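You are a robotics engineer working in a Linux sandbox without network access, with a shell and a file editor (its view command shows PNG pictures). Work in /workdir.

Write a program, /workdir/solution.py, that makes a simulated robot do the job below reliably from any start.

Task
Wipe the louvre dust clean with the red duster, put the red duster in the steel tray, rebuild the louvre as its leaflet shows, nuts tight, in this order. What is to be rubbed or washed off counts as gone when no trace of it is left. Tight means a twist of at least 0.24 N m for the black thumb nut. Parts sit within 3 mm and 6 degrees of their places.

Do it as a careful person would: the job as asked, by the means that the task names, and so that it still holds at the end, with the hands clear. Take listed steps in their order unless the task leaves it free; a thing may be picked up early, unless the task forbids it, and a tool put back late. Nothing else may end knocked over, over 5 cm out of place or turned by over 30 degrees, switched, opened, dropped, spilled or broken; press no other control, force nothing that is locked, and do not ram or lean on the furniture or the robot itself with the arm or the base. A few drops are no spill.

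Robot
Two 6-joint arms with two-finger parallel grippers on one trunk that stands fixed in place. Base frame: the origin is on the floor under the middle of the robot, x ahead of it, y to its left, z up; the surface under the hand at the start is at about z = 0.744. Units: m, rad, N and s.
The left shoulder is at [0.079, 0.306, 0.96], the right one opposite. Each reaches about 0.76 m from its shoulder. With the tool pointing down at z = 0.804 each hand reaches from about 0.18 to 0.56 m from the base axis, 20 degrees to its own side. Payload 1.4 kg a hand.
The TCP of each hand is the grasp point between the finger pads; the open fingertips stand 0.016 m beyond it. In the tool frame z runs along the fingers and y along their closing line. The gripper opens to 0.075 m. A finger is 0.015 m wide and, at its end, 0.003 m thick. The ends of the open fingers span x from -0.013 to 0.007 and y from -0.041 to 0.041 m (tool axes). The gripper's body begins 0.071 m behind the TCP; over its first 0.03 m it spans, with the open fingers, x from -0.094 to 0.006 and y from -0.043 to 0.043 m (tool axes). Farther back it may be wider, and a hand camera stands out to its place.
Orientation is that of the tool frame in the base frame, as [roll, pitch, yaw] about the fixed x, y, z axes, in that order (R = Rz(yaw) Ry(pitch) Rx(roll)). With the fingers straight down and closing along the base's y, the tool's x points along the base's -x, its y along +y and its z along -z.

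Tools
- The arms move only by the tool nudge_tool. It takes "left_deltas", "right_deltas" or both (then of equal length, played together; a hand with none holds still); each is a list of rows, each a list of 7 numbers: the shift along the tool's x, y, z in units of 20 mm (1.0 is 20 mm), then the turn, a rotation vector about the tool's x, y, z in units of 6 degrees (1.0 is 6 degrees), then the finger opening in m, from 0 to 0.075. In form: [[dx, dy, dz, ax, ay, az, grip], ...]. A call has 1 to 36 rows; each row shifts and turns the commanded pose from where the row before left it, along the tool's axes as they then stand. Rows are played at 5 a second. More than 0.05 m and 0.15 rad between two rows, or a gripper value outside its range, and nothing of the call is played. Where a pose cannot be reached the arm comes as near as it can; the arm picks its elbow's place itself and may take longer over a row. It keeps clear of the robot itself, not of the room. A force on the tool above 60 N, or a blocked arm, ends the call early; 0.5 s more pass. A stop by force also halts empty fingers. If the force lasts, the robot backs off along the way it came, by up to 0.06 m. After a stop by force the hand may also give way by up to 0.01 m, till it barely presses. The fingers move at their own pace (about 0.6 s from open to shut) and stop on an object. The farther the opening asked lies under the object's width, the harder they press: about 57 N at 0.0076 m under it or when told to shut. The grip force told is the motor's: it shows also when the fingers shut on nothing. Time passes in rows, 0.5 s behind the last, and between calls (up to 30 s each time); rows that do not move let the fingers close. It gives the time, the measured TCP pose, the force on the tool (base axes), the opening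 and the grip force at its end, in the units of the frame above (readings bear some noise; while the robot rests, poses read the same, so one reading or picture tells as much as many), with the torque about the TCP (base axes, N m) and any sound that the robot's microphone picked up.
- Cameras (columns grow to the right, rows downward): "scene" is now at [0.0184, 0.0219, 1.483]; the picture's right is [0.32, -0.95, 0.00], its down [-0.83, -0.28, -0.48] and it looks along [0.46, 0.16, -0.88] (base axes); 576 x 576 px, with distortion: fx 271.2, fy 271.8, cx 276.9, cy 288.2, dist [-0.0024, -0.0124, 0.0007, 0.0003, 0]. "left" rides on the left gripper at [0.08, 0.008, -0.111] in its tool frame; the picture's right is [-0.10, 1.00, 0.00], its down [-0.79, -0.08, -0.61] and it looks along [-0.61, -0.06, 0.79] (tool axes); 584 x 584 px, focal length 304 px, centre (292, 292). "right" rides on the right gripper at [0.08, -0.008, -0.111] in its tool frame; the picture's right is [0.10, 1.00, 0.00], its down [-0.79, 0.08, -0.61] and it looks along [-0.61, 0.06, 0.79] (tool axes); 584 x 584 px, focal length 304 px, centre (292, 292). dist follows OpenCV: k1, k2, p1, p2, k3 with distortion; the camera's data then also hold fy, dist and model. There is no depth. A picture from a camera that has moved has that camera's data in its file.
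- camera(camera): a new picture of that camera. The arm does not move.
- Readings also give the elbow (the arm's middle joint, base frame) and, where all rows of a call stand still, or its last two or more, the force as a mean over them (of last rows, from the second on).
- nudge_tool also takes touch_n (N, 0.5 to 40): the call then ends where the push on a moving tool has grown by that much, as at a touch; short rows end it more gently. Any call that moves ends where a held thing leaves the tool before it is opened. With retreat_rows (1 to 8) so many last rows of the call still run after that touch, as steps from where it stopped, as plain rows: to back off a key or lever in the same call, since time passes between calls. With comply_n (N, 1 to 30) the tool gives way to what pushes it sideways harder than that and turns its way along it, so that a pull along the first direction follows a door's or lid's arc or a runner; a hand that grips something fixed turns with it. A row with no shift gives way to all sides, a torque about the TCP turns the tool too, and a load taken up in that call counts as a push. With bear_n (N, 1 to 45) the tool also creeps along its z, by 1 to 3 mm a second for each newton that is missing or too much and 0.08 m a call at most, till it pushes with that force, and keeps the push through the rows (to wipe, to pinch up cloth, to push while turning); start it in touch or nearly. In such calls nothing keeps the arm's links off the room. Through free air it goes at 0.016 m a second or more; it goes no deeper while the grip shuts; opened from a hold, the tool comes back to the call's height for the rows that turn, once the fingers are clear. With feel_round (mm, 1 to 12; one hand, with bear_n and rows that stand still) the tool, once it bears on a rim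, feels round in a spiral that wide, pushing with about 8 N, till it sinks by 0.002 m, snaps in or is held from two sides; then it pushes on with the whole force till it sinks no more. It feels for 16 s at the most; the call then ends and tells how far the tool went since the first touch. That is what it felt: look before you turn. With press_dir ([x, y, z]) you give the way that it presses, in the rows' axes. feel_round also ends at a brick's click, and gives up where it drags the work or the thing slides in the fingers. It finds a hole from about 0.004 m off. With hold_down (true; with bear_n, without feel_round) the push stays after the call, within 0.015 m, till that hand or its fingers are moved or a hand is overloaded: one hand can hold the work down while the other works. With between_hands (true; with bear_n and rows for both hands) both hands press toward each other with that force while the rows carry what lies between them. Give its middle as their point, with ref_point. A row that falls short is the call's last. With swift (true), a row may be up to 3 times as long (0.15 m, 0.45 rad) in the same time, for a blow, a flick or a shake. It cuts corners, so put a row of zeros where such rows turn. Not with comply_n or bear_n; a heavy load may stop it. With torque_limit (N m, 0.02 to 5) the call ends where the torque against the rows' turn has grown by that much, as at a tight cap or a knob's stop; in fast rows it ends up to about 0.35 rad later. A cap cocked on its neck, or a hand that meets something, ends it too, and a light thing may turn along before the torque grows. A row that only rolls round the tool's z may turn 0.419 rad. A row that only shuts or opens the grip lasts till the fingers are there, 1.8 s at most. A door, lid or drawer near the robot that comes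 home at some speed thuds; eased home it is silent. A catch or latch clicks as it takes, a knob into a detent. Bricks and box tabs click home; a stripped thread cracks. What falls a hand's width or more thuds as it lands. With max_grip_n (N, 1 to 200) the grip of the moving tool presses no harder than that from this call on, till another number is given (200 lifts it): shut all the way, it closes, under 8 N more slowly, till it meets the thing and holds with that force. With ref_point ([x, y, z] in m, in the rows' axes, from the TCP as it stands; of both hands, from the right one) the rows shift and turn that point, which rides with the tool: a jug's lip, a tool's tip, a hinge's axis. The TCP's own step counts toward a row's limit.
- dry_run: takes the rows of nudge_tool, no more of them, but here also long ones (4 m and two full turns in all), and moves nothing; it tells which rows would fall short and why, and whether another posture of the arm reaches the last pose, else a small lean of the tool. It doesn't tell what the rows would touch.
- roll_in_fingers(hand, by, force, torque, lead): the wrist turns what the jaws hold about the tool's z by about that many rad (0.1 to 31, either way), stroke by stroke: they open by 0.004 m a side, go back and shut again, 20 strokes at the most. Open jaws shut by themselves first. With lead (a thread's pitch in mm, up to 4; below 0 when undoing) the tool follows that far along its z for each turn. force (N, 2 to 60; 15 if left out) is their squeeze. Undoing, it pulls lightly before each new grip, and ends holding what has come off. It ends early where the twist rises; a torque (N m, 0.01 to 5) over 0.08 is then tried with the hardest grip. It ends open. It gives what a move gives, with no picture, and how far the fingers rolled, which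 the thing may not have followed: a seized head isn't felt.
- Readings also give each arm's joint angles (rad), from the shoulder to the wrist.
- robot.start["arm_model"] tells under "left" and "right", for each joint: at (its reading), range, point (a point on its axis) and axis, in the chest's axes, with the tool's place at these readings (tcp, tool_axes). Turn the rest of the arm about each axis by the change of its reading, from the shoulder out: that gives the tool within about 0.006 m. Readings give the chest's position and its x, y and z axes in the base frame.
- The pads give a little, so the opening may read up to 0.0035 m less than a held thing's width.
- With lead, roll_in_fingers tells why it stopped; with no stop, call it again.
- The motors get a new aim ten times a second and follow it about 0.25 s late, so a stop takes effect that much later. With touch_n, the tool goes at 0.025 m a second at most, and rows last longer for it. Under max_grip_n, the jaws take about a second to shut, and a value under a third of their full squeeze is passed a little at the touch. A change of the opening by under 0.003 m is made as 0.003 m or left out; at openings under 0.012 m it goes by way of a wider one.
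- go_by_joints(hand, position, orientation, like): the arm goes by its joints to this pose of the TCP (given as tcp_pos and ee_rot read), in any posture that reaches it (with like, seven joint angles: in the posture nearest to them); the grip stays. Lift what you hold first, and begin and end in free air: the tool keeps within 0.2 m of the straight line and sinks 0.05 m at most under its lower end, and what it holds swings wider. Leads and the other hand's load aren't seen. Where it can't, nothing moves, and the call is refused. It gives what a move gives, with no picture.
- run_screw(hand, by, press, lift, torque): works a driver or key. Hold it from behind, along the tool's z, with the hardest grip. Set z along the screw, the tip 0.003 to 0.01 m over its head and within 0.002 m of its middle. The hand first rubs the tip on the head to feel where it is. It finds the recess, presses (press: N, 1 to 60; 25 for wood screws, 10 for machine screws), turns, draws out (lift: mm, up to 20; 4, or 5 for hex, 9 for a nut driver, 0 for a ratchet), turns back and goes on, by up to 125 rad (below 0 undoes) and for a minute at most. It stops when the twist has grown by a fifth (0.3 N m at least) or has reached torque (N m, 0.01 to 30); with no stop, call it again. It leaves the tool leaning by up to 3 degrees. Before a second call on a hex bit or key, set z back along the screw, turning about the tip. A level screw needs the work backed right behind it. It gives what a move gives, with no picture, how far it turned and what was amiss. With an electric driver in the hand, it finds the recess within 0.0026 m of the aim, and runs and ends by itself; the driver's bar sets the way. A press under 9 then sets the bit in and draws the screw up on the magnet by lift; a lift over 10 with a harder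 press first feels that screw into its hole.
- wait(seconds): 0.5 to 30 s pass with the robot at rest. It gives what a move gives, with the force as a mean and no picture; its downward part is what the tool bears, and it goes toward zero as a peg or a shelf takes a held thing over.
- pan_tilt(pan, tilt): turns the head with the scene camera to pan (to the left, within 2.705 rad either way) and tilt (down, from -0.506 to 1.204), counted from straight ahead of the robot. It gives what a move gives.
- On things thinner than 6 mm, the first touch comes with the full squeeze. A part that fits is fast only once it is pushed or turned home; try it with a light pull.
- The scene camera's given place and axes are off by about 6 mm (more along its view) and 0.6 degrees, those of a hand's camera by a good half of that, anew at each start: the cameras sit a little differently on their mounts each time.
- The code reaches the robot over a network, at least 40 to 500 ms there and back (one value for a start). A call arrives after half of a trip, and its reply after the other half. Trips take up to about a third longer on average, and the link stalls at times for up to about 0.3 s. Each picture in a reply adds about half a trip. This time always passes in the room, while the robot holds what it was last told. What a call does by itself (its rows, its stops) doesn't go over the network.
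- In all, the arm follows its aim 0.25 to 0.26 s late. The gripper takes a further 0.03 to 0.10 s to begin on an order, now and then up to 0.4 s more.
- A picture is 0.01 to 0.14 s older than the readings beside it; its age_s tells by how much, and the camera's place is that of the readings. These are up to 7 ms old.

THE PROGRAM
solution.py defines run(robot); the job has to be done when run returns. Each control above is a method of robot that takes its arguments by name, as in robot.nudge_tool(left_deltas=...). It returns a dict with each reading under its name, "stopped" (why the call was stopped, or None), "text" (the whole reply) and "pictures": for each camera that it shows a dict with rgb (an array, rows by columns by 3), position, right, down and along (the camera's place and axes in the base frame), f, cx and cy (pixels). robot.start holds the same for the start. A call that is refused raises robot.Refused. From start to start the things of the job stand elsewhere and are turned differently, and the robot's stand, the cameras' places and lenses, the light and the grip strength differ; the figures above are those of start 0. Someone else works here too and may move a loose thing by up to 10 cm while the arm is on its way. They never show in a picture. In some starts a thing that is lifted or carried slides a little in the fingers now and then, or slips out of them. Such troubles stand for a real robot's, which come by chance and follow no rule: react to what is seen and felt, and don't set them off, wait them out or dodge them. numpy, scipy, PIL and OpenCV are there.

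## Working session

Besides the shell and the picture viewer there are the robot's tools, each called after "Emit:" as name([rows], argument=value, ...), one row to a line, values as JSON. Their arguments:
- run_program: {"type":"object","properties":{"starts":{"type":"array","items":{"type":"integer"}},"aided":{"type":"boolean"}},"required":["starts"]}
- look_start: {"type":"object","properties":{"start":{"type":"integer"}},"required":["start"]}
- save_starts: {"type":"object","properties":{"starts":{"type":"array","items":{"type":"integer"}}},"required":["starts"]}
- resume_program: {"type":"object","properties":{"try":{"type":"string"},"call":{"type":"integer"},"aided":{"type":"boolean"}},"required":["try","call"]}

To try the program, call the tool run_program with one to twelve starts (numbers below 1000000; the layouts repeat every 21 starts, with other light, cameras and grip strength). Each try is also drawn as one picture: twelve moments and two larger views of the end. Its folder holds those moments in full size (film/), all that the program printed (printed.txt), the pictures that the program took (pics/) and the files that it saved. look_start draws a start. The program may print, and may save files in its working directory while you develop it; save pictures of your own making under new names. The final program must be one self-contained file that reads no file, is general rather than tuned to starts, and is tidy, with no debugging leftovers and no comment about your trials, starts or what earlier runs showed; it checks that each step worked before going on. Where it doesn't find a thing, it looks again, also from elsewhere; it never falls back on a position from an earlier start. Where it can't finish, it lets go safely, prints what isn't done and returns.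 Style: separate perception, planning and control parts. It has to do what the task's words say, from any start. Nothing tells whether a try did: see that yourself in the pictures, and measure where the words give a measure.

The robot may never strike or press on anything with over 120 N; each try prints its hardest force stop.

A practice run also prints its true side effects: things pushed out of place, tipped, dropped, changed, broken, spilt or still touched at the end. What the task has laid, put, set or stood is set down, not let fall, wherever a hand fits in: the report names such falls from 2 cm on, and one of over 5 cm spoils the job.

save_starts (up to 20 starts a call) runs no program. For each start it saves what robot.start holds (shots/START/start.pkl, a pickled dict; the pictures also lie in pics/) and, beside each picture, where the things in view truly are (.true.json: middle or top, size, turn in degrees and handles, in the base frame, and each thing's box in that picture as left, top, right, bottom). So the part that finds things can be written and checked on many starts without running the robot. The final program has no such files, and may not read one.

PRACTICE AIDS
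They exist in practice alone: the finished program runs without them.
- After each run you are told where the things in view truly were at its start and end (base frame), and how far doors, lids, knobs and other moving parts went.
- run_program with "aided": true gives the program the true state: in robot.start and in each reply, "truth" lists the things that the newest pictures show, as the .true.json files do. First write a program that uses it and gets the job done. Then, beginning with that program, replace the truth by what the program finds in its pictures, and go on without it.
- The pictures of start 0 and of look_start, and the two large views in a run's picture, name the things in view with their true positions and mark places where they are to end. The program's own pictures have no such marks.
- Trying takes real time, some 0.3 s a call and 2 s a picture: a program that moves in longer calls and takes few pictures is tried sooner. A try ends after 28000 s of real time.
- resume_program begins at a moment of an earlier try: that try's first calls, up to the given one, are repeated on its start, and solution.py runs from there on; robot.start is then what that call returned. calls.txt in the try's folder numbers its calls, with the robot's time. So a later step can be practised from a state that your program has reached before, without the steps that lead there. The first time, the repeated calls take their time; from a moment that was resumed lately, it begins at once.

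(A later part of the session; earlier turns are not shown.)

Emit:
run_program(starts=[42,43,44,45,50,51,52,53,56,57,60,61], aided=true)

```text
start 42: the program ran to its end; ended at 1496 s after 747 calls; force stops 0; side effects: none; picture: runs/023_start42/film.png
truly, at the start (base frame, m): red duster middle [0.542, -0.106, 0.755], its own corners [[0.494, 0.003, 0.748], [0.482, -0.106, 0.744], [0.627, -0.159, 0.745], [0.552, -0.115, 0.749]], 45% lying open; louvre dust middle [0.522, 0.227, 0.78], turned -97.0 degrees; steel tray top [0.347, -0.193, 0.748], turned -98.0 degrees; washed vane middle [0.419, 0.567, 0.765], turned -102.0 degrees; washed vane middle [0.413, 0.541, 0.765], turned -102.0 degrees; washed vane middle [0.408, 0.516, 0.765], turned -102.0 degrees; washed vane middle [0.403, 0.49, 0.765], turned -102.0 degrees; washed vane middle [0.397, 0.465, 0.765], turned -102.0 degrees; washed vane middle [0.319, 0.019, 0.765], turned -104.0 degrees; washed vane middle [0.313, -0.006, 0.765], turned -104.0 degrees; washed vane middle [0.307, -0.032, 0.765], turned -104.0 degrees; washed vane middle [0.3, -0.057, 0.765], turned -104.0 degrees; tie bar middle [0.592, 0.211, 0.752], turned -95.0 degrees; trim strip middle [0.558, 0.708, 0.759], turned 4.0 degrees; trim strip middle [0.562, 0.649, 0.759], turned 4.0 degrees; black thumb nut middle [0.422, 0.317, 0.75], turned 9.0 degrees
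truly, at the end (base frame, m): red duster middle [0.36, -0.185, 0.765], its own corners [[0.396, -0.154, 0.749], [0.318, -0.141, 0.751], [0.331, -0.197, 0.749], [0.398, -0.205, 0.748]], 20% lying open; steel tray top [0.347, -0.193, 0.748], turned -98.0 degrees; washed vane middle [0.404, 0.354, 0.767], turned -97.0 degrees; washed vane middle [0.4, 0.327, 0.767], turned -97.0 degrees; washed vane middle [0.396, 0.298, 0.767], turned -97.0 degrees; washed vane middle [0.395, 0.271, 0.767], turned -97.0 degrees; washed vane middle [0.391, 0.242, 0.767], turned -97.0 degrees; washed vane middle [0.388, 0.214, 0.767], turned -97.0 degrees; washed vane middle [0.385, 0.187, 0.767], turned -97.0 degrees; washed vane middle [0.381, 0.159, 0.767], turned -97.0 degrees; washed vane middle [0.377, 0.131, 0.767], turned -97.0 degrees; tie bar middle [0.39, 0.243, 0.781], turned -97.0 degrees; trim strip middle [0.303, 0.252, 0.783], turned -97.0 degrees; trim strip middle [0.477, 0.232, 0.783], turned -96.0 degrees; black thumb nut middle [0.495, 0.38, 0.792], turned 2.0 degrees; black thumb nut middle [0.321, 0.4, 0.792], turned 105.0 degrees

start 43: the program ran to its end; ended at 1394 s after 708 calls; force stops 0; side effects: none; picture: runs/023_start43/film.png
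truly, at the start (base frame, m): red duster middle [0.685, 0.097, 0.742], its own corners [[0.643, 0.042, 0.739], [0.676, 0.103, 0.766], [0.673, 0.021, 0.742], [0.683, 0.042, 0.735]], 32% lying open; louvre dust middle [0.542, 0.354, 0.768], turned -79.0 degrees; steel tray top [0.553, -0.125, 0.735], turned -79.0 degrees; washed vane middle [0.331, 0.639, 0.752], turned -81.0 degrees; washed vane middle [0.335, 0.613, 0.752], turned -81.0 degrees; washed vane middle [0.339, 0.588, 0.752], turned -81.0 degrees; washed vane middle [0.343, 0.562, 0.752], turned -81.0 degrees; washed vane middle [0.348, 0.536, 0.752], turned -81.0 degrees; washed vane middle [0.422, 0.084, 0.752], turned -78.0 degrees; washed vane middle [0.427, 0.059, 0.752], turned -78.0 degrees; washed vane middle [0.433, 0.034, 0.752], turned -78.0 degrees; washed vane middle [0.438, 0.008, 0.752], turned -78.0 degrees; tie bar middle [0.609, 0.365, 0.739], turned -82.0 degrees; trim strip middle [0.436, 0.828, 0.746], turned 28.0 degrees; trim strip middle [0.464, 0.775, 0.746], turned 28.0 degrees; black thumb nut middle [0.4, 0.3, 0.738], turned -63.0 degrees
truly, at the end (base frame, m): red duster middle [0.58, -0.124, 0.747], its own corners [[0.53, -0.157, 0.749], [0.559, -0.102, 0.754], [0.553, -0.192, 0.753], [0.559, -0.143, 0.741]], 27% lying open; steel tray top [0.553, -0.125, 0.735], turned -79.0 degrees; washed vane middle [0.39, 0.437, 0.754], turned -79.0 degrees; washed vane middle [0.395, 0.41, 0.754], turned -79.0 degrees; washed vane middle [0.401, 0.383, 0.754], turned -79.0 degrees; washed vane middle [0.407, 0.356, 0.754], turned -79.0 degrees; washed vane middle [0.412, 0.328, 0.754], turned -79.0 degrees; washed vane middle [0.417, 0.301, 0.754], turned -79.0 degrees; washed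 vane middle [0.423, 0.273, 0.754], turned -79.0 degrees; washed vane middle [0.427, 0.246, 0.754], turned -79.0 degrees; washed vane middle [0.433, 0.218, 0.754], turned -79.0 degrees; tie bar middle [0.413, 0.327, 0.768], turned 101.0 degrees; trim strip middle [0.327, 0.312, 0.77], turned -79.0 degrees; trim strip middle [0.498, 0.345, 0.77], turned -78.0 degrees; black thumb nut middle [0.527, 0.2, 0.78], turned -30.0 degrees; black thumb nut middle [0.469, 0.49, 0.78], turned 178.0 degrees

start 44: the program ran to its end; ended at 1333 s after 651 calls; force stops 0; side effects: none; picture: runs/023_start44/film.png
truly, at the start (base frame, m): red duster middle [0.462, -0.153, 0.757], its own corners [[0.42, -0.145, 0.744], [0.385, -0.18, 0.746], [0.424, -0.19, 0.744], [0.46, -0.218, 0.746]], 24% lying open; louvre dust middle [0.52, 0.177, 0.78], turned -101.0 degrees; steel tray top [0.315, -0.273, 0.747], turned -117.0 degrees; washed vane middle [0.473, 0.514, 0.764], turned -103.0 degrees; washed vane middle [0.467, 0.489, 0.764], turned -103.0 degrees; washed vane middle [0.461, 0.463, 0.764], turned -103.0 degrees; washed vane middle [0.455, 0.438, 0.764], turned -103.0 degrees; washed vane middle [0.449, 0.413, 0.764], turned -103.0 degrees; washed vane middle [0.309, -0.025, 0.764], turned -97.0 degrees; washed vane middle [0.305, -0.051, 0.764], turned -97.0 degrees; washed vane middle [0.302, -0.077, 0.764], turned -97.0 degrees; washed vane middle [0.299, -0.102, 0.764], turned -97.0 degrees; tie bar middle [0.605, 0.143, 0.751], turned -75.0 degrees; trim strip middle [0.52, 0.625, 0.758], turned -11.0 degrees; trim strip middle [0.509, 0.566, 0.758], turned -11.0 degrees; black thumb nut middle [0.594, 0.676, 0.75], turned 3.0 degrees
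truly, at the end (base frame, m): red duster middle [0.327, -0.273, 0.76], its own corners [[0.289, -0.253, 0.748], [0.255, -0.276, 0.755], [0.292, -0.297, 0.748], [0.323, -0.338, 0.749]], 20% lying open; steel tray top [0.315, -0.273, 0.747], turned -117.0 degrees; washed vane middle [0.411, 0.312, 0.766], turned -101.0 degrees; washed vane middle [0.405, 0.284, 0.766], turned -101.0 degrees; washed vane middle [0.4, 0.256, 0.766], turned -101.0 degrees; washed vane middle [0.395, 0.229, 0.766], turned -101.0 degrees; washed vane middle [0.39, 0.202, 0.766], turned -101.0 degrees; washed vane middle [0.385, 0.174, 0.766], turned -101.0 degrees; washed vane middle [0.379, 0.147, 0.766], turned -101.0 degrees; washed vane middle [0.374, 0.119, 0.766], turned -101.0 degrees; washed vane middle [0.369, 0.091, 0.766], turned -101.0 degrees; tie bar middle [0.389, 0.202, 0.78], turned -101.0 degrees; trim strip middle [0.474, 0.185, 0.782], turned -101.0 degrees; trim strip middle [0.303, 0.218, 0.782], turned -101.0 degrees; black thumb nut middle [0.275, 0.072, 0.792], turned -114.0 degrees; black thumb nut middle [0.447, 0.04, 0.792], turned 64.0 degrees

start 45: the program ran to its end; ended at 1802 s after 779 calls; force stops 0; side effects: none; picture: runs/023_start45/film.png
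truly, at the start (base frame, m): red duster middle [0.584, -0.137, 0.752], its own corners [[0.556, -0.087, 0.735], [0.531, -0.121, 0.736], [0.544, -0.148, 0.74], [0.638, -0.158, 0.738]], 32% lying open; louvre dust middle [0.538, 0.184, 0.771], turned -100.0 degrees; steel tray top [0.366, -0.254, 0.738], turned -96.0 degrees; washed vane middle [0.454, 0.519, 0.755], turned -99.0 degrees; washed vane middle [0.45, 0.493, 0.755], turned -99.0 degrees; washed vane middle [0.446, 0.468, 0.755], turned -99.0 degrees; washed vane middle [0.442, 0.442, 0.755], turned -99.0 degrees; washed vane middle [0.437, 0.416, 0.755], turned -99.0 degrees; washed vane middle [0.334, -0.007, 0.755], turned -96.0 degrees; washed vane middle [0.331, -0.033, 0.755], turned -96.0 degrees; washed vane middle [0.329, -0.058, 0.755], turned -96.0 degrees; washed vane middle [0.326, -0.084, 0.755], turned -96.0 degrees; tie bar middle [0.591, 0.113, 0.742], turned -108.0 degrees; trim strip middle [0.529, 0.632, 0.749], turned -18.0 degrees; trim strip middle [0.51, 0.575, 0.749], turned -18.0 degrees; black thumb nut middle [0.639, 0.458, 0.741], turned -106.0 degrees
truly, at the end (base frame, m): red duster middle [0.386, -0.263, 0.755], its own corners [[0.405, -0.21, 0.739], [0.361, -0.207, 0.739], [0.371, -0.235, 0.739], [0.412, -0.322, 0.741]], 28% lying open; steel tray top [0.366, -0.254, 0.738], turned -96.0 degrees; washed vane middle [0.429, 0.319, 0.757], turned -100.0 degrees; washed vane middle [0.424, 0.291, 0.757], turned -100.0 degrees; washed vane middle [0.419, 0.263, 0.757], turned -100.0 degrees; washed vane middle [0.413, 0.236, 0.757], turned -100.0 degrees; washed vane middle [0.409, 0.208, 0.757], turned -100.0 degrees; washed vane middle [0.404, 0.181, 0.757],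 turned -100.0 degrees; washed vane middle [0.398, 0.153, 0.757], turned -100.0 degrees; washed vane middle [0.393, 0.125, 0.757], turned -101.0 degrees; washed vane middle [0.387, 0.098, 0.757], turned -101.0 degrees; tie bar middle [0.408, 0.209, 0.771], turned -100.0 degrees; trim strip middle [0.322, 0.223, 0.773], turned -100.0 degrees; trim strip middle [0.492, 0.191, 0.773], turned -100.0 degrees; black thumb nut middle [0.348, 0.369, 0.783], turned -104.0 degrees; black thumb nut middle [0.295, 0.078, 0.783], turned -45.0 degrees

start 50: the program ran to its end; ended at 1378 s after 684 calls; force stops 0; side effects: none; picture: runs/023_start50/film.png
truly, at the start (base frame, m): red duster middle [0.556, -0.166, 0.751], its own corners [[0.514, -0.14, 0.735], [0.482, -0.171, 0.734], [0.519, -0.19, 0.736], [0.608, -0.193, 0.738]], 33% lying open; louvre dust middle [0.54, 0.153, 0.77], turned -103.0 degrees; steel tray top [0.268, -0.258, 0.738], turned -85.0 degrees; washed vane middle [0.473, 0.499, 0.755], turned -105.0 degrees; washed vane middle [0.466, 0.474, 0.755], turned -105.0 degrees; washed vane middle [0.459, 0.449, 0.755], turned -105.0 degrees; washed vane middle [0.452, 0.424, 0.755], turned -105.0 degrees; washed vane middle [0.445, 0.399, 0.755], turned -105.0 degrees; washed vane middle [0.327, -0.034, 0.755], turned -99.0 degrees; washed vane middle [0.323, -0.06, 0.755], turned -99.0 degrees; washed vane middle [0.319, -0.085, 0.755], turned -99.0 degrees; washed vane middle [0.315, -0.111, 0.755], turned -99.0 degrees; tie bar middle [0.634, 0.099, 0.742], turned 62.0 degrees; trim strip middle [0.586, 0.602, 0.749], turned -9.0 degrees; trim strip middle [0.577, 0.543, 0.749], turned -9.0 degrees; black thumb nut middle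 [0.375, 0.163, 0.74], turned -3.0 degrees
truly, at the end (base frame, m): red duster middle [0.307, -0.266, 0.755], its own corners [[0.286, -0.243, 0.75], [0.252, -0.282, 0.739], [0.299, -0.289, 0.74], [0.276, -0.265, 0.739]], 20% lying open; steel tray top [0.268, -0.258, 0.738], turned -85.0 degrees; washed vane middle [0.436, 0.293, 0.757], turned -103.0 degrees; washed vane middle [0.43, 0.266, 0.757], turned -103.0 degrees; washed vane middle [0.424, 0.238, 0.757], turned -103.0 degrees; washed vane middle [0.417, 0.211, 0.757], turned -103.0 degrees; washed vane middle [0.411, 0.184, 0.757], turned -103.0 degrees; washed vane middle [0.405, 0.156, 0.757], turned -103.0 degrees; washed vane middle [0.398, 0.129, 0.757], turned -103.0 degrees; washed vane middle [0.392, 0.102, 0.757], turned -103.0 degrees; washed vane middle [0.385, 0.074, 0.757], turned -103.0 degrees; tie bar middle [0.41, 0.185, 0.771], turned 77.0 degrees; trim strip middle [0.325, 0.203, 0.773], turned -103.0 degrees; trim strip middle [0.495, 0.165, 0.773], turned -103.0 degrees; black thumb nut middle [0.461, 0.02, 0.782], turned -58.0 degrees; black thumb nut middle [0.291, 0.059, 0.782], turned -104.0 degrees

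start 51: the program ran to its end; ended at 1297 s after 684 calls; force stops 0; side effects: none; picture: runs/023_start51/film.png
truly, at the start (base frame, m): red duster middle [0.606, 0.012, 0.757], its own corners [[0.584, 0.103, 0.739], [0.574, -0.017, 0.739], [0.664, -0.044, 0.74], [0.635, 0.027, 0.739]], 31% lying open; louvre dust middle [0.462, 0.335, 0.775], turned -84.0 degrees; steel tray top [0.361, -0.128, 0.742], turned -76.0 degrees; washed vane middle [0.257, 0.634, 0.759], turned -94.0 degrees; washed vane middle [0.255, 0.608, 0.759], turned -94.0 degrees; washed vane middle [0.253, 0.582, 0.759], turned -94.0 degrees; washed vane middle [0.251, 0.556, 0.759], turned -94.0 degrees; washed vane middle [0.249, 0.53, 0.759], turned -94.0 degrees; washed vane middle [0.317, 0.079, 0.759], turned -86.0 degrees; washed vane middle [0.319, 0.053, 0.759], turned -86.0 degrees; washed vane middle [0.321, 0.027, 0.759], turned -86.0 degrees; washed vane middle [0.323, 0.001, 0.759], turned -86.0 degrees; tie bar middle [0.563, 0.328, 0.746], turned -102.0 degrees; trim strip middle [0.361, 0.817, 0.753], turned -3.0 degrees; trim strip middle [0.358, 0.757, 0.753], turned -3.0 degrees; black thumb nut middle [0.359, 0.221, 0.745], turned 28.0 degrees
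truly, at the end (base frame, m): red duster middle [0.353, -0.118, 0.76], its own corners [[0.392, -0.056, 0.743], [0.304, -0.084, 0.743], [0.334, -0.083, 0.744], [0.411, -0.116, 0.745]], 27% lying open; steel tray top [0.361, -0.128, 0.742], turned -76.0 degrees; washed vane middle [0.317, 0.432, 0.761], turned -84.0 degrees; washed vane middle [0.322, 0.404, 0.761], turned -84.0 degrees; washed vane middle [0.325, 0.376, 0.761], turned -84.0 degrees; washed vane middle [0.328, 0.348, 0.761], turned -84.0 degrees; washed vane middle [0.33, 0.321, 0.761], turned -84.0 degrees; washed vane middle [0.333, 0.293, 0.761], turned -84.0 degrees; washed vane middle [0.336, 0.265, 0.761], turned -84.0 degrees; washed vane middle [0.339, 0.237, 0.761], turned -84.0 degrees; washed vane middle [0.342, 0.209, 0.761], turned -84.0 degrees; tie bar middle [0.33, 0.321, 0.775], turned 96.0 degrees; trim strip middle [0.243, 0.312, 0.777], turned 96.0 degrees; trim strip middle [0.417, 0.329, 0.777], turned 96.0 degrees; black thumb nut middle [0.401, 0.477, 0.787], turned -1.0 degrees; black thumb nut middle [0.432, 0.183, 0.787], turned -168.0 degrees

start 52: the program ran to its end; ended at 1574 s after 733 calls; force stops 0; side effects: none; picture: runs/023_start52/film.png
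truly, at the start (base frame, m): red duster middle [0.515, -0.155, 0.756], its own corners [[0.454, -0.097, 0.754], [0.47, -0.179, 0.744], [0.487, -0.244, 0.754], [0.605, -0.165, 0.747]], 43% lying open; louvre dust middle [0.554, 0.144, 0.779], turned -104.0 degrees; steel tray top [0.344, -0.277, 0.747], turned -90.0 degrees; washed vane middle [0.455, 0.492, 0.764], turned -99.0 degrees; washed vane middle [0.452, 0.467, 0.764], turned -99.0 degrees; washed vane middle [0.448, 0.441, 0.764], turned -99.0 degrees; washed vane middle [0.444, 0.415, 0.764], turned -99.0 degrees; washed vane middle [0.44, 0.39, 0.764], turned -99.0 degrees; washed vane middle [0.364, -0.058, 0.764], turned -102.0 degrees; washed vane middle [0.359, -0.083, 0.764], turned -102.0 degrees; washed vane middle [0.353, -0.109, 0.764], turned -102.0 degrees; washed vane middle [0.348, -0.134, 0.764], turned -102.0 degrees; tie bar middle [0.657, 0.202, 0.751], turned -103.0 degrees; trim strip middle [0.59, 0.633, 0.758], turned -11.0 degrees; trim strip middle [0.579, 0.574, 0.758], turned -11.0 degrees; black thumb nut middle [0.443, 0.192, 0.749], turned 83.0 degrees
truly, at the end (base frame, m): red duster middle [0.363, -0.264, 0.763], its own corners [[0.321, -0.215, 0.764], [0.285, -0.215, 0.748], [0.377, -0.316, 0.748], [0.425, -0.26, 0.748]], 23% lying open; steel tray top [0.344, -0.277, 0.747], turned -90.0 degrees; washed vane middle [0.452, 0.284, 0.766], turned -104.0 degrees; washed vane middle [0.446, 0.257, 0.766], turned -104.0 degrees; washed vane middle [0.439, 0.23, 0.766], turned -104.0 degrees; washed vane middle [0.432, 0.203, 0.766], turned -104.0 degrees; washed vane middle [0.425, 0.175, 0.766], turned -104.0 degrees; washed vane middle [0.417, 0.149, 0.766],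 turned -104.0 degrees; washed vane middle [0.411, 0.121, 0.766], turned -104.0 degrees; washed vane middle [0.405, 0.095, 0.766], turned -104.0 degrees; washed vane middle [0.397, 0.068, 0.766], turned -104.0 degrees; tie bar middle [0.425, 0.176, 0.78], turned 76.0 degrees; trim strip middle [0.339, 0.196, 0.782], turned -104.0 degrees; trim strip middle [0.51, 0.156, 0.782], turned -104.0 degrees; black thumb nut middle [0.474, 0.011, 0.791], turned 59.0 degrees; black thumb nut middle [0.375, 0.341, 0.791], turned -118.0 degrees

start 53: the program ran to its end; ended at 1375 s after 656 calls; force stops 0; side effects: none; picture: runs/023_start53/film.png
truly, at the start (base frame, m): red duster middle [0.577, -0.028, 0.764], its own corners [[0.589, 0.031, 0.754], [0.53, 0.031, 0.746], [0.564, -0.08, 0.747], [0.64, 0.017, 0.749]], 27% lying open; louvre dust middle [0.521, 0.237, 0.782], turned -95.0 degrees; steel tray top [0.318, -0.22, 0.749], turned -91.0 degrees; washed vane middle [0.406, 0.577, 0.766], turned -93.0 degrees; washed vane middle [0.405, 0.551, 0.766], turned -93.0 degrees; washed vane middle [0.404, 0.525, 0.766], turned -93.0 degrees; washed vane middle [0.402, 0.499, 0.766], turned -93.0 degrees; washed vane middle [0.401, 0.473, 0.766], turned -93.0 degrees; washed vane middle [0.322, 0.018, 0.766], turned -93.0 degrees; washed vane middle [0.321, -0.008, 0.766], turned -93.0 degrees; washed vane middle [0.32, -0.034, 0.766], turned -93.0 degrees; washed vane middle [0.318, -0.059, 0.766], turned -93.0 degrees; tie bar middle [0.656, 0.35, 0.753], turned 81.0 degrees; trim strip middle [0.474, 0.682, 0.76], turned -5.0 degrees; trim strip middle [0.469, 0.622, 0.76], turned -5.0 degrees; black thumb nut middle [0.379, 0.261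, 0.752], turned 121.0 degrees
truly, at the end (base frame, m): red duster middle [0.331, -0.216, 0.766], its own corners [[0.363, -0.202, 0.756], [0.343, -0.15, 0.775], [0.355, -0.209, 0.75], [0.364, -0.207, 0.772]], 24% lying open; steel tray top [0.318, -0.22, 0.749], turned -91.0 degrees; washed vane middle [0.397, 0.359, 0.768], turned -95.0 degrees; washed vane middle [0.395, 0.331, 0.768], turned -95.0 degrees; washed vane middle [0.392, 0.304, 0.768], turned -95.0 degrees; washed vane middle [0.39, 0.275, 0.768], turned -95.0 degrees; washed vane middle [0.387, 0.248, 0.768], turned -95.0 degrees; washed vane middle [0.385, 0.22, 0.768], turned -95.0 degrees; washed vane middle [0.383, 0.192, 0.768], turned -95.0 degrees; washed vane middle [0.381, 0.164, 0.768], turned -95.0 degrees; washed vane middle [0.379, 0.136, 0.768], turned -95.0 degrees; tie bar middle [0.388, 0.246, 0.782], turned -95.0 degrees; trim strip middle [0.475, 0.24, 0.784], turned -94.0 degrees; trim strip middle [0.3, 0.255, 0.784], turned -95.0 degrees; black thumb nut middle [0.487, 0.388, 0.794], turned 111.0 degrees; black thumb nut middle [0.463, 0.093, 0.794], turned 35.0 degrees

start 56: the program ran to its end; ended at 1357 s after 685 calls; force stops 1, the hardest at 60 N; side effects: none; picture: runs/023_start56/film.png
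truly, at the start (base frame, m): red duster middle [0.599, 0.096, 0.765], its own corners [[0.571, 0.127, 0.748], [0.526, 0.045, 0.747], [0.642, 0.025, 0.747], [0.649, 0.137, 0.748]], 32% lying open; louvre dust middle [0.508, 0.348, 0.783], turned -86.0 degrees; steel tray top [0.389, -0.114, 0.75], turned -72.0 degrees; washed vane middle [0.303, 0.661, 0.767], turned -83.0 degrees; washed vane middle [0.306, 0.635, 0.767], turned -83.0 degrees; washed vane middle [0.309, 0.609, 0.767], turned -83.0 degrees; washed vane middle [0.312, 0.584, 0.767], turned -83.0 degrees; washed vane middle [0.315, 0.558, 0.767], turned -83.0 degrees; washed vane middle [0.352, 0.096, 0.767], turned -87.0 degrees; washed vane middle [0.353, 0.07, 0.767], turned -87.0 degrees; washed vane middle [0.354, 0.044, 0.767], turned -87.0 degrees; washed vane middle [0.356, 0.018, 0.767], turned -87.0 degrees; tie bar middle [0.569, 0.302, 0.754], turned -89.0 degrees; trim strip middle [0.399, 0.722, 0.761], turned 4.0 degrees; black thumb nut middle [0.366, 0.421, 0.753], turned -70.0 degrees; black thumb nut middle [0.371, 0.282, 0.753], turned -69.0 degrees
truly, at the end (base frame, m): red duster middle [0.41, -0.103, 0.77], its own corners [[0.415, -0.039, 0.752], [0.36, -0.1, 0.751], [0.412, -0.137, 0.751], [0.46, -0.11, 0.751]], 23% lying open; steel tray top [0.389, -0.114, 0.75], turned -72.0 degrees; washed vane middle [0.37, 0.423, 0.769], turned -86.0 degrees; washed vane middle [0.368, 0.451, 0.769], turned -86.0 degrees; washed vane middle [0.372, 0.395, 0.769], turned -86.0 degrees; washed vane middle [0.374, 0.367, 0.769], turned -86.0 degrees; washed vane middle [0.376, 0.339, 0.769], turned -86.0 degrees; washed vane middle [0.377, 0.311, 0.769], turned -86.0 degrees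; washed vane middle [0.38, 0.283, 0.769], turned -86.0 degrees; washed vane middle [0.382, 0.256, 0.769], turned -86.0 degrees; washed vane middle [0.384, 0.228, 0.769], turned -86.0 degrees; tie bar middle [0.375, 0.339, 0.783], turned -86.0 degrees; trim strip middle [0.289, 0.334, 0.785], turned 94.0 degrees; trim strip middle [0.463, 0.346, 0.785], turned 94.0 degrees; black thumb nut middle [0.473, 0.198, 0.795], turned -115.0 degrees; black thumb nut middle [0.278, 0.481, 0.795], turned 149.0 degrees

start 57: the program ran to its end; ended at 1496 s after 722 calls; force stops 0; side effects: none; picture: runs/023_start57/film.png
truly, at the start (base frame, m): red duster middle [0.576, -0.249, 0.751], its own corners [[0.498, -0.22, 0.75], [0.544, -0.289, 0.739], [0.586, -0.342, 0.749], [0.663, -0.223, 0.743]], 43% lying open; louvre dust middle [0.493, 0.041, 0.775], turned -80.0 degrees; steel tray top [0.495, -0.445, 0.742], turned -98.0 degrees; washed vane middle [0.289, 0.339, 0.759], turned -83.0 degrees; washed vane middle [0.292, 0.313, 0.759], turned -83.0 degrees; washed vane middle [0.295, 0.287, 0.759], turned -83.0 degrees; washed vane middle [0.298, 0.261, 0.759], turned -83.0 degrees; washed vane middle [0.302, 0.235, 0.759], turned -83.0 degrees; washed vane middle [0.372, -0.215, 0.759], turned -87.0 degrees; washed vane middle [0.373, -0.241, 0.759], turned -87.0 degrees; washed vane middle [0.375, -0.267, 0.759], turned -87.0 degrees; washed vane middle [0.376, -0.293, 0.759], turned -87.0 degrees; tie bar middle [0.602, 0.007, 0.746], turned -87.0 degrees; trim strip middle [0.338, 0.461, 0.753], turned 10.0 degrees; trim strip middle [0.348, 0.402, 0.753], turned 10.0 degrees; black thumb nut middle [0.446, 0.553, 0.745], turned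 157.0 degrees
truly, at the end (base frame, m): red duster middle [0.505, -0.44, 0.76], its own corners [[0.519, -0.397, 0.743], [0.457, -0.423, 0.743], [0.476, -0.485, 0.745], [0.58, -0.42, 0.748]], 28% lying open; steel tray top [0.495, -0.445, 0.742], turned -98.0 degrees; washed vane middle [0.344, 0.129, 0.761], turned -81.0 degrees; washed vane middle [0.348, 0.101, 0.761], turned -81.0 degrees; washed vane middle [0.354, 0.074, 0.761], turned -80.0 degrees; washed vane middle [0.358, 0.046, 0.761], turned -80.0 degrees; washed vane middle [0.363, 0.018, 0.761], turned -80.0 degrees; washed vane middle [0.367, -0.009, 0.761], turned -80.0 degrees; washed vane middle [0.372, -0.037, 0.761], turned -80.0 degrees; washed vane middle [0.376, -0.065, 0.761], turned -80.0 degrees; washed vane middle [0.379, -0.092, 0.761], turned -80.0 degrees; tie bar middle [0.362, 0.019, 0.775], turned -81.0 degrees; trim strip middle [0.448, 0.032, 0.777], turned -81.0 degrees; trim strip middle [0.277, 0.003, 0.777], turned -80.0 degrees; black thumb nut middle [0.251, 0.15, 0.787], turned 65.0 degrees; black thumb nut middle [0.3, -0.142, 0.787], turned -6.0 degrees

start 60: the program ran to its end; ended at 1571 s after 775 calls; force stops 0; side effects: none; picture: runs/023_start60/film.png
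truly, at the start (base frame, m): red duster middle [0.616, -0.228, 0.756], its own corners [[0.695, -0.256, 0.748], [0.601, -0.295, 0.745], [0.63, -0.303, 0.746], [0.685, -0.233, 0.751]], 33% lying open; louvre dust middle [0.468, 0.055, 0.781], turned -79.0 degrees; steel tray top [0.516, -0.437, 0.748], turned -85.0 degrees; washed vane middle [0.307, 0.353, 0.765], turned -74.0 degrees; washed vane middle [0.315, 0.328, 0.765], turned -74.0 degrees; washed vane middle [0.322, 0.303, 0.765], turned -74.0 degrees; washed vane middle [0.329, 0.278, 0.765], turned -74.0 degrees; washed vane middle [0.336, 0.253, 0.765], turned -74.0 degrees; washed vane middle [0.36, -0.208, 0.765], turned -79.0 degrees; washed vane middle [0.365, -0.233, 0.765], turned -79.0 degrees; washed vane middle [0.37, -0.259, 0.765], turned -79.0 degrees; washed vane middle [0.375, -0.284, 0.765], turned -79.0 degrees; tie bar middle [0.56, 0.04, 0.752], turned 119.0 degrees; trim strip middle [0.323, 0.518, 0.759], turned 23.0 degrees; trim strip middle [0.346, 0.462, 0.759], turned 23.0 degrees; black thumb nut middle [0.295, 0.048, 0.751], turned 170.0 degrees
truly, at the end (base frame, m): red duster middle [0.516, -0.427, 0.761], its own corners [[0.55, -0.477, 0.749], [0.442, -0.44, 0.755], [0.514, -0.501, 0.75], [0.595, -0.44, 0.749]], 26% lying open; steel tray top [0.516, -0.437, 0.748], turned -85.0 degrees; washed vane middle [0.315, 0.138, 0.767], turned -79.0 degrees; washed vane middle [0.321, 0.111, 0.767], turned -79.0 degrees; washed vane middle [0.327, 0.083, 0.767], turned -79.0 degrees; washed vane middle [0.333, 0.056, 0.767], turned -79.0 degrees; washed vane middle [0.337, 0.028, 0.767], turned -79.0 degrees; washed vane middle [0.343, 0.001, 0.767], turned -79.0 degrees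; washed vane middle [0.348, -0.027, 0.767], turned -79.0 degrees; washed vane middle [0.353, -0.054, 0.767], turned -79.0 degrees; washed vane middle [0.359, -0.082, 0.767], turned -79.0 degrees; tie bar middle [0.338, 0.027, 0.781], turned 102.0 degrees; trim strip middle [0.252, 0.01, 0.783], turned -79.0 degrees; trim strip middle [0.423, 0.045, 0.783], turned -79.0 degrees; black thumb nut middle [0.223, 0.156, 0.793], turned 155.0 degrees; black thumb nut middle [0.394, 0.191, 0.793], turned -18.0 degrees

start 61: the program ran to its end; ended at 1328 s after 655 calls; force stops 0; side effects: none; picture: runs/023_start61/film.png
truly, at the start (base frame, m): red duster middle [0.576, 0.027, 0.745], its own corners [[0.504, 0.051, 0.736], [0.484, -0.009, 0.733], [0.534, -0.027, 0.732], [0.598, 0.059, 0.732]], 35% lying open; louvre dust middle [0.476, 0.282, 0.767], turned -87.0 degrees; steel tray top [0.402, -0.204, 0.735], turned -95.0 degrees; washed vane middle [0.302, 0.601, 0.752], turned -87.0 degrees; washed vane middle [0.304, 0.575, 0.752], turned -87.0 degrees; washed vane middle [0.305, 0.549, 0.752], turned -87.0 degrees; washed vane middle [0.306, 0.523, 0.752], turned -87.0 degrees; washed vane middle [0.307, 0.497, 0.752], turned -87.0 degrees; washed vane middle [0.309, 0.042, 0.752], turned -94.0 degrees; washed vane middle [0.307, 0.016, 0.752], turned -94.0 degrees; washed vane middle [0.305, -0.01, 0.752], turned -94.0 degrees; washed vane middle [0.303, -0.035, 0.752], turned -94.0 degrees; tie bar middle [0.555, 0.228, 0.739], turned -92.0 degrees; trim strip middle [0.433, 0.754, 0.746], turned 15.0 degrees; trim strip middle [0.449, 0.696, 0.746], turned 15.0 degrees; black thumb nut middle [0.495, 0.559, 0.737], turned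 -74.0 degrees
truly, at the end (base frame, m): red duster middle [0.418, -0.205, 0.75], its own corners [[0.391, -0.136, 0.736], [0.344, -0.174, 0.736], [0.38, -0.203, 0.736], [0.485, -0.182, 0.737]], 26% lying open; steel tray top [0.402, -0.204, 0.735], turned -95.0 degrees; washed vane middle [0.337, 0.388, 0.754], turned -87.0 degrees; washed vane middle [0.339, 0.36, 0.754], turned -87.0 degrees; washed vane middle [0.339, 0.331, 0.754], turned -87.0 degrees; washed vane middle [0.341, 0.304, 0.754], turned -87.0 degrees; washed vane middle [0.343, 0.275, 0.754], turned -87.0 degrees; washed vane middle [0.345, 0.248, 0.754], turned -87.0 degrees; washed vane middle [0.346, 0.219, 0.754], turned -87.0 degrees; washed vane middle [0.348, 0.192, 0.754], turned -87.0 degrees; washed vane middle [0.349, 0.163, 0.754], turned -87.0 degrees; tie bar middle [0.343, 0.276, 0.768], turned -87.0 degrees; trim strip middle [0.255, 0.27, 0.77], turned -87.0 degrees; trim strip middle [0.429, 0.28, 0.77], turned -87.0 degrees; black thumb nut middle [0.248, 0.419, 0.779], turned -62.0 degrees; black thumb nut middle [0.423, 0.427, 0.779], turned -117.0 degrees
```

```bash
cd /workdir && cp -r runs/023_* keep/ && cat sm && ./sm 023 | cut -c1-260 | head -90
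```

```text
#!/usr/bin/env python
"""sm run-prefix: one line per start with calls per step and anything odd"""
import sys,glob,re
for d in sorted(glob.glob('/workdir/runs/%s*'%sys.argv[1])):
    out=[];last=None
    for l in open(d+'/log.txt'):
        m=re.match(r'\[(\d+)\] (.*)',l)
        if not m: out.append('\n'+l.rstrip()[:150]);continue
        n,t=m.groups();t=re.sub(r' +',' ',t).replace('[ ','[').replace('. ',' ').replace('.]',']')
        if 'CHECKPOINT' in t:
            w=t.split(' t ')[0].split()[2:];out.append(f"{w[-1] if not w[-1].isdigit() else w[-2][0]+w[-1]}@{n}")
        elif re.search('TROUBLE|LOST|SKIPPED|REFUSED|ROUTE|END|Traceback|^drag',t) or 'MOVED' in t and max(abs(float(x)) for x in t.split('by [')[1].split(']')[0].split())>5:
            t=re.sub(r"the (\w+) arm stopped.*held thing left.*","LEFT TOOL",t.replace("TROUBLE ","!")).replace("the ","").replace("does not go into its seat","nogo").replace("is not seen down in its seat","unseen").replace("no hand can get at","nohand").replace("thumb ","").replace("trim ","").replace("fitting ","").replace("and tightening ","")[:28]
            if t!=last: out.append(f'<{n} {t.strip()}>')
            last=t
    print(d.split('/')[-1],' '.join(out),'\n')
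023_start42 parts@0 off@19 tray@37 opening@46 v1@66 v2@96 v3@124 v4@156 v5@184 v6@213 v7@237 v8@263 v9@287 bar@311 strip@344 strip@379 <420 !strip nogo> n1@502 n2@559 n3@618 n4@680 finish@746 <747 END t 1496.4 real 1511 left> 

023_start43 parts@0 off@5 tray@33 opening@42 v1@83 v2@109 <116 MOVED vane [-1 274] by [-0> <116 MOVED vane [-2 248] by [1 -> <116 MOVED vane [-3 221] by [-0> v3@139 v4@167 v5@191 v6@222 v7@254 v8@285 v9@313 bar@341 strip@375 strip@416 n1@448 n2@514 n3@581 n4@6

023_start44 parts@0 off@19 tray@37 opening@47 v1@49 v2@75 v3@101 v4@130 v5@157 v6@185 v7@215 v8@239 v9@263 bar@287 strip@326 strip@370 n1@413 n2@469 n3@529 n4@588 finish@650 <651 END t 1332.8 real 1513 left> 

023_start45 parts@0 off@5 tray@39 opening@49 v1@87 <114 !vane nogo> v2@133 v3@158 v4@188 v5@217 v6@256 v7@284 v8@315 v9@344 bar@371 strip@414 strip@448 n1@485 n2@583 n3@644 n4@705 <715 drag left -3.19 [247.2 367.6> finish@778 <779 END t 1801.5 real 1769 left> 

023_start50 parts@0 off@19 tray@37 opening@46 v1@84 v2@108 v3@136 v4@160 v5@184 v6@209 v7@233 v8@261 v9@288 bar@314 strip@362 strip@400 n1@439 n2@503 n3@570 n4@627 finish@683 <684 END t 1377.9 real 1431 left> 

023_start51 parts@0 off@17 tray@41 opening@50 v1@70 v2@96 v3@124 v4@152 v5@183 v6@207 v7@235 v8@259 v9@285 bar@309 strip@342 strip@373 n1@423 n2@483 <512 !nut nogo> n3@561 n4@620 finish@683 <684 END t 1297.2 real 1421 left> 

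023_start52 parts@0 off@5 tray@39 opening@48 v1@88 v2@112 v3@137 v4@165 v5@199 v6@228 v7@252 v8@279 v9@303 bar@327 strip@398 strip@427 n1@470 n2@535 n3@600 n4@665 finish@732 <733 END t 1574.0 real 1586 left> 

023_start53 parts@0 off@19 tray@41 opening@50 v1@70 v2@99 v3@129 v4@155 v5@179 v6@203 v7@227 v8@255 v9@280 bar@312 <347 !tie bar unseen> strip@353 strip@382 n1@412 n2@472 n3@537 n4@598 finish@655 <656 END t 1375.4 real 1509 left> 

023_start56 parts@0 off@17 tray@37 opening@46 v1@84 <84 !nohand vane> v2@108 v3@134 v4@162 v5@189 v6@213 v7@239 v8@270 v9@296 bar@320 <341 !left arm stopped: stopped i> strip@365 strip@397 n1@439 n2@498 n3@557 n4@621 finish@684 <685 END t 1357.1 real 1433 left

023_start57 parts@0 off@5 tray@39 opening@48 v1@78 v2@102 v3@126 v4@150 v5@174 v6@202 v7@227 v8@253 v9@281 bar@308 strip@347 strip@383 n1@419 n2@481 n3@546 <576 !nut nogo> n4@664 finish@721 <722 END t 1495.9 real 1601 left> 

023_start60 parts@0 off@5 tray@39 opening@48 v1@96 v2@120 v3@146 v4@174 v5@198 v6@227 v7@256 v8@285 v9@309 bar@339 <381 !tie bar unseen> strip@424 strip@454 <483 !strip nogo> n1@511 n2@566 n3@626 <676 REFUSED go_by_joints it foun> n4@680 finish@773 <774 END t 

023_start61 parts@0 off@5 tray@39 opening@48 v1@86 v2@112 v3@136 v4@166 v5@190 v6@218 v7@242 v8@266 v9@291 bar@320 strip@358 strip@394 n1@425 n2@483 n3@543 <562 REFUSED go_by_joints it foun> n4@597 finish@653 <654 END t 1327.8 real 1497 left> 
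```

```bash
cd /workdir && ./lg 023_start56 320 365 | cut -c1-220; ./sm 023_start60 | cut -c250-; ./sm 023_start43 | cut -c250-; grep -c . runs/023_start56/calls.txt; ls runs/023_start56 | head -40 | tr '\n' ' '
```

```text
320  seen [-0.1 0.3]
320 sits True ['true' ([0.1 -108.5 -14.0] 0)]
320 == fitting the tie bar t 488.7 real 740
323 stock bar(191-50) [1 1 2 0 1 5]
323 grasp left 1.2 [186.7 -120.4 -13.8] yaw 86.8 tilt -0.0 roll 0.0 -> [0 -70.5 13] yaw 90.0 tilt -0.0 roll 0.0 |[-0.3 -0.5 0.3] 1.3
327 fingers 0.009 55.9
332 held fit 30/42/164 [-0.1 -0.1 0 -0.4 -0.1 -0.1] ['true' ([-0.1 -13.1 18.0] 0)] mine [0 -15.9 19 89.9]
340  SLID bar [3 -2 2] tilt 0 h 11
340  poise [0 -0.4 -0.6 -0.8]
341 STOPPED nudge_tool stopped in row 3 (left hand): the force on the tool passed its limit at 60 N (the readings are from after the stop); the commanded pose is now the measured one {}
341 TROUBLE the left arm stopped: stopped in row 3 (left hand): the force on the tool passed its limit at 60 N (the readings are from after the stop); the commanded pose is now the measured one |[-1.6 0.4 -2.5] -2.0
346 held fit 28/41/164 [-0.1 -0.1 0 0 0 -0.1] ['true' ([-0.7 -8.1 20.0] 0)] mine [-0.8 -10.2 20.2 90.4]
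355  poise [-0.1 -2 -0.1 -2.1] |[0.4 0.8 1.7] 3.9
356 in True bar [0.9 -0.5 0.1] |[0.8 1.3 2.8] 3.8
365  seen [0.3 1]
365 sits True ['true' ([0.2 2.9 0.0] 0)]
365 == fitting the far trim strip t 550.2 real 795
<774 END t 1571.1 real 1734 left> 

n3@581 n4@645 finish@707 <708 END t 1394.0 real 1517 left> 

685
calls.txt data.pkl film film.png log.txt pics printed.txt solution.py state0.pkl state108.pkl state134.pkl state162.pkl state17.pkl state189.pkl state213.pkl state239.pkl state270.pkl state296.pkl state320.pkl state365.pkl state37.pkl state397.pkl state439.pkl state46.pkl state498.pkl state557.pkl state621.pkl state684.pkl state84.pkl 
```

```bash
cd /workdir && ls keep runs | tr '\n' ' '; ./sm 020_start12 | cut -c1-900; ./sm 020_start13 | cut -c1-900;  ./sm 019_start13 | cut -c1-600; sed -n '/^class Kinematics/,$p' src/10_geometry.py
```

```text
keep: 017_start0 017_start13 019_start0 019_start13 019_start4 019_start9 020_start1 020_start10 020_start12 020_start13 020_start2 020_start3 020_start4 020_start5 020_start6 020_start7 020_start8 020_start9 022_start14 022_start15 022_start16 022_start17 022_start18 022_start24 022_start25 022_start26 022_start27 022_start28 022_start30 022_start31 023_start42 023_start43 023_start44 023_start45 023_start50 023_start51 023_start52 023_start53 023_start56 023_start57 023_start60 023_start61  runs: 002_start1 003_start0 004_start15 005_start0 006_start13 007_start4 007_start5 008_start4 008_start5 009_start0 010_start0 011_start0 012_start0 013_start0 014_start0 015_start0 016_start4 016_start5 017_start0 017_start13 018_start0 019_start0 019_start13 019_start4 019_start9 020_start1 020_start10 020_start12 020_start13 020_start2 020_start3 020_start4 020_start5 020_start6 020_start7 020_start8 020_start9 021_start0 021_start1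 021_start2 021_start7 021_start8 021_start9 022_start14 022_start15 022_start16 022_start17 022_start18 022_start24 022_start25 022_start26 022_start27 022_start28 022_start30 022_start31 023_start42 023_start43 023_start44 023_start45 023_start50 023_start51 023_start52 023_start53 023_start56 023_start57 023_start60 023_start61 020_start12 parts@0 off@5 <24 !fingers did not get duster> <26 !nohand duster> finish@28 <28 SKIPPED wiping dust off> tray@28 <29 !nohand duster> finish@32 <32 SKIPPED putting duster in tr> opening@32 v1@80 v2@117 v3@152 v4@176 v5@202 v6@230 <232 MOVED vane [-36 -249] by [1> <232 MOVED vane [-33 -275] by [7> <264 !vane nogo> <288 !vane unseen> <317 !vane nogo> v7@344 v8@377 <408 !vane unseen> finish@532 <534 SKIPPED vane 8> v9@534 bar@574 <615 !tie bar unseen> strip@651 strip@687 n1@720 n2@791 <791 !nohand nut> finish@795 <795 SKIPPED nut 2> n3@795 <844 !LEFT TOOL> finish@865 <867 SKIPPED nut 3> n4@867 <926 !LEFT TOOL> finish@955 <957 END t 1982.8 real 1833 left> 

020_start13 parts@0 off@5 tray@39 opening@48 v1@50 v2@96 v3@126 v4@152 v5@180 v6@207 <207 !nohand vane> finish@208 <209 SKIPPED vane 6> v7@209 <210 !nohand vane> finish@210 <210 SKIPPED vane 7> v8@210 <211 !nohand vane> finish@211 <211 SKIPPED vane 8> v9@211 <212 !nohand vane> finish@212 <212 SKIPPED vane 9> bar@212 <253 !tie bar unseen> strip@317 <327 LOST strip 0.0 [42 447 34]> <327 !LEFT TOOL> strip@367 n1@401 n2@473 n3@564 n4@622 <625 drag left 3.69 [368.6 253.4> <635 drag left 3.56 [365.6 253.5> <645 drag left 3.56 [363.2 254.6> <655 !nut does not come to hand> <656 !nohand nut> <661 drag left 3.4 [360.4 250.3 -> <671 drag left 3.25 [358.6 254.5> <681 drag left 3.23 [356.6 254.7> <691 !nut does not come to hand> <695 drag left 3.23 [356.5 255.2> <705 drag left 3.18 [352.7 254.7>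 <715 drag left 3.05 [349.1 253.4> <725 !nut does not come to hand> finish@725 <727 END t 1643.2 real 1963

019_start13 parts@0 off@44 tray@69 <78 !duster does not lie inside> <95 MOVED tray [26 -461] by [-4> opening@95 v1@97 v2@132 v3@155 v4@182 v5@214 v6@242 <242 !nohand vane> finish@246 <247 END t 474.1 real 732 left 11> 

class Kinematics:
    """One arm's joints, in the base frame. Every method takes whole arrays of poses or joint angles."""

    LOW = np.array([-2.583, -1.536, 0.035, -1.536, 0.035, -2.059])
    HIGH = np.array([3.019, 2.059, 3.054, 1.536, 3.107, 2.059])
    ZERO = np.array([0, 0, np.pi / 2, 0, np.pi / 2, 0])
    ZERO_TOOL = np.array([[0.0, 0, 1], [0, 1, 0], [-1, 0, 0]])
    SHOULDER, UPPER, FORE, WRIST = 0.02, 0.264, (0.245, 0.06), 0.074
    TOOL_TO_WRIST = np.array([-0.044, 0, -0.1662])
    MASSES = (0, 1.4, 1.0, 0.45, 0.35, 0.7)
    STRAIGHT_ELBOW = 0.42

    def __init__(self, side):
        self.side = side
        self.root = np.array([0.06, 0.3 * side, 0.96])
        links = [(0, 0, 0), (self.SHOULDER, 0, 0), (0, 0, self.UPPER), (self.FORE[0], 0, self.FORE[1]),
                 (self.WRIST, 0, 0), (0, 0, 0), -self.ZERO_TOOL @ self.TOOL_TO_WRIST]
        self.points = self.root + np.cumsum(links, 0)
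        self.axes = np.array([[0, 0, -side], [0, 1, 0], [0, 1, 0], [0, 1, 0], [0, 0, side], [-side, 0, 0]], float)

    def chain(self, q):
        """The joints' points with the TCP as the last, their axes, and the tool's axes."""
        turn, point = np.eye(3), np.broadcast_to(self.root, q.shape[:-1] + (3,))
        points, axes = [point], []
        for j in range(6):
            turn = turn @ rot((q[..., j, None] - self.ZERO[j]) * self.axes[j])
            axes.append(turn @ self.axes[j])
            points.append(points[-1] + turn @ (self.points[j + 1] - self.points[j]))
        return np.stack(points, -2), np.stack(axes, -2), turn @ self.ZERO_TOOL

    def forward(self, q):
        points, _, axes = self.chain(q)
        return pose(points[..., 6, :], axes)

    def inverse(self, T):
        """Joint angles; beyond reach the elbow reads as if it were bent backward."""
        wrist = place_of(T) + T[..., :3, :3] @ self.TOOL_TO_WRIST - self.root
        swing = np.arctan2(wrist[..., 1], wrist[..., 0])
        R = rot_about(2, -swing) @ T[..., :3, :3] @ self.ZERO_TOOL.T
        pitch = np.arctan2(-R[..., 2, 0], R[..., 0, 0])
        aside = np.arcsin(np.clip(R[..., 1, 0], -1, 1))
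        roll = np.arctan2(-R[..., 1, 2], R[..., 1, 1])
        out = norm(wrist[..., :2]) - self.SHOULDER - self.WRIST * np.cos(pitch)
        up = wrist[..., 2] + self.WRIST * np.sin(pitch)
        a, b, d = self.UPPER, np.hypot(*self.FORE), np.hypot(out, up)
        shoulder = np.arctan2(out, up) - np.arccos(np.clip((a * a + d * d - b * b) / (2 * a * d), -1, 1))
        bend = np.pi - np.arccos(np.clip((a * a + b * b - d * d) / (2 * a * b), -1, 1))
        elbow = bend + np.arctan2(self.FORE[1], self.FORE[0]) - 10 * np.maximum(d - a - b, 0)
        return np.stack([-self.side * swing, shoulder, elbow, pitch - shoulder - elbow + np.pi / 2,
                         np.pi / 2 + self.side * aside, -self.side * roll], -1)

    def slack(self, q):
        """The angle left to the nearest joint limit or to a straight elbow."""
        return np.minimum(np.minimum(q - self.LOW, self.HIGH - q).min(-1), q[..., 2] - self.STRAIGHT_ELBOW)

    def bearing_torques(self, q, point):
        """The joints' torques with which a point of the tool bears down by one newton."""
        points, axes, tool = self.chain(q)
        return (np.cross(points[6] + tool @ point - points[:6], -UP) * axes).sum(1)

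    def weight_torques(self, q):
        points, axes, tool = self.chain(q)
        middles = (points[..., :-1, :] + points[..., 1:, :]) / 2
        torques = np.zeros(q.shape)
        for j in range(6):
            lever = np.einsum("k,...kj->...j", self.MASSES[j:], middles[..., j:, :] - points[..., j:j + 1, :])
            torques[..., j] = (np.cross(lever, -9.81 * UP) * axes[..., j, :]).sum(-1)
        return torques
```

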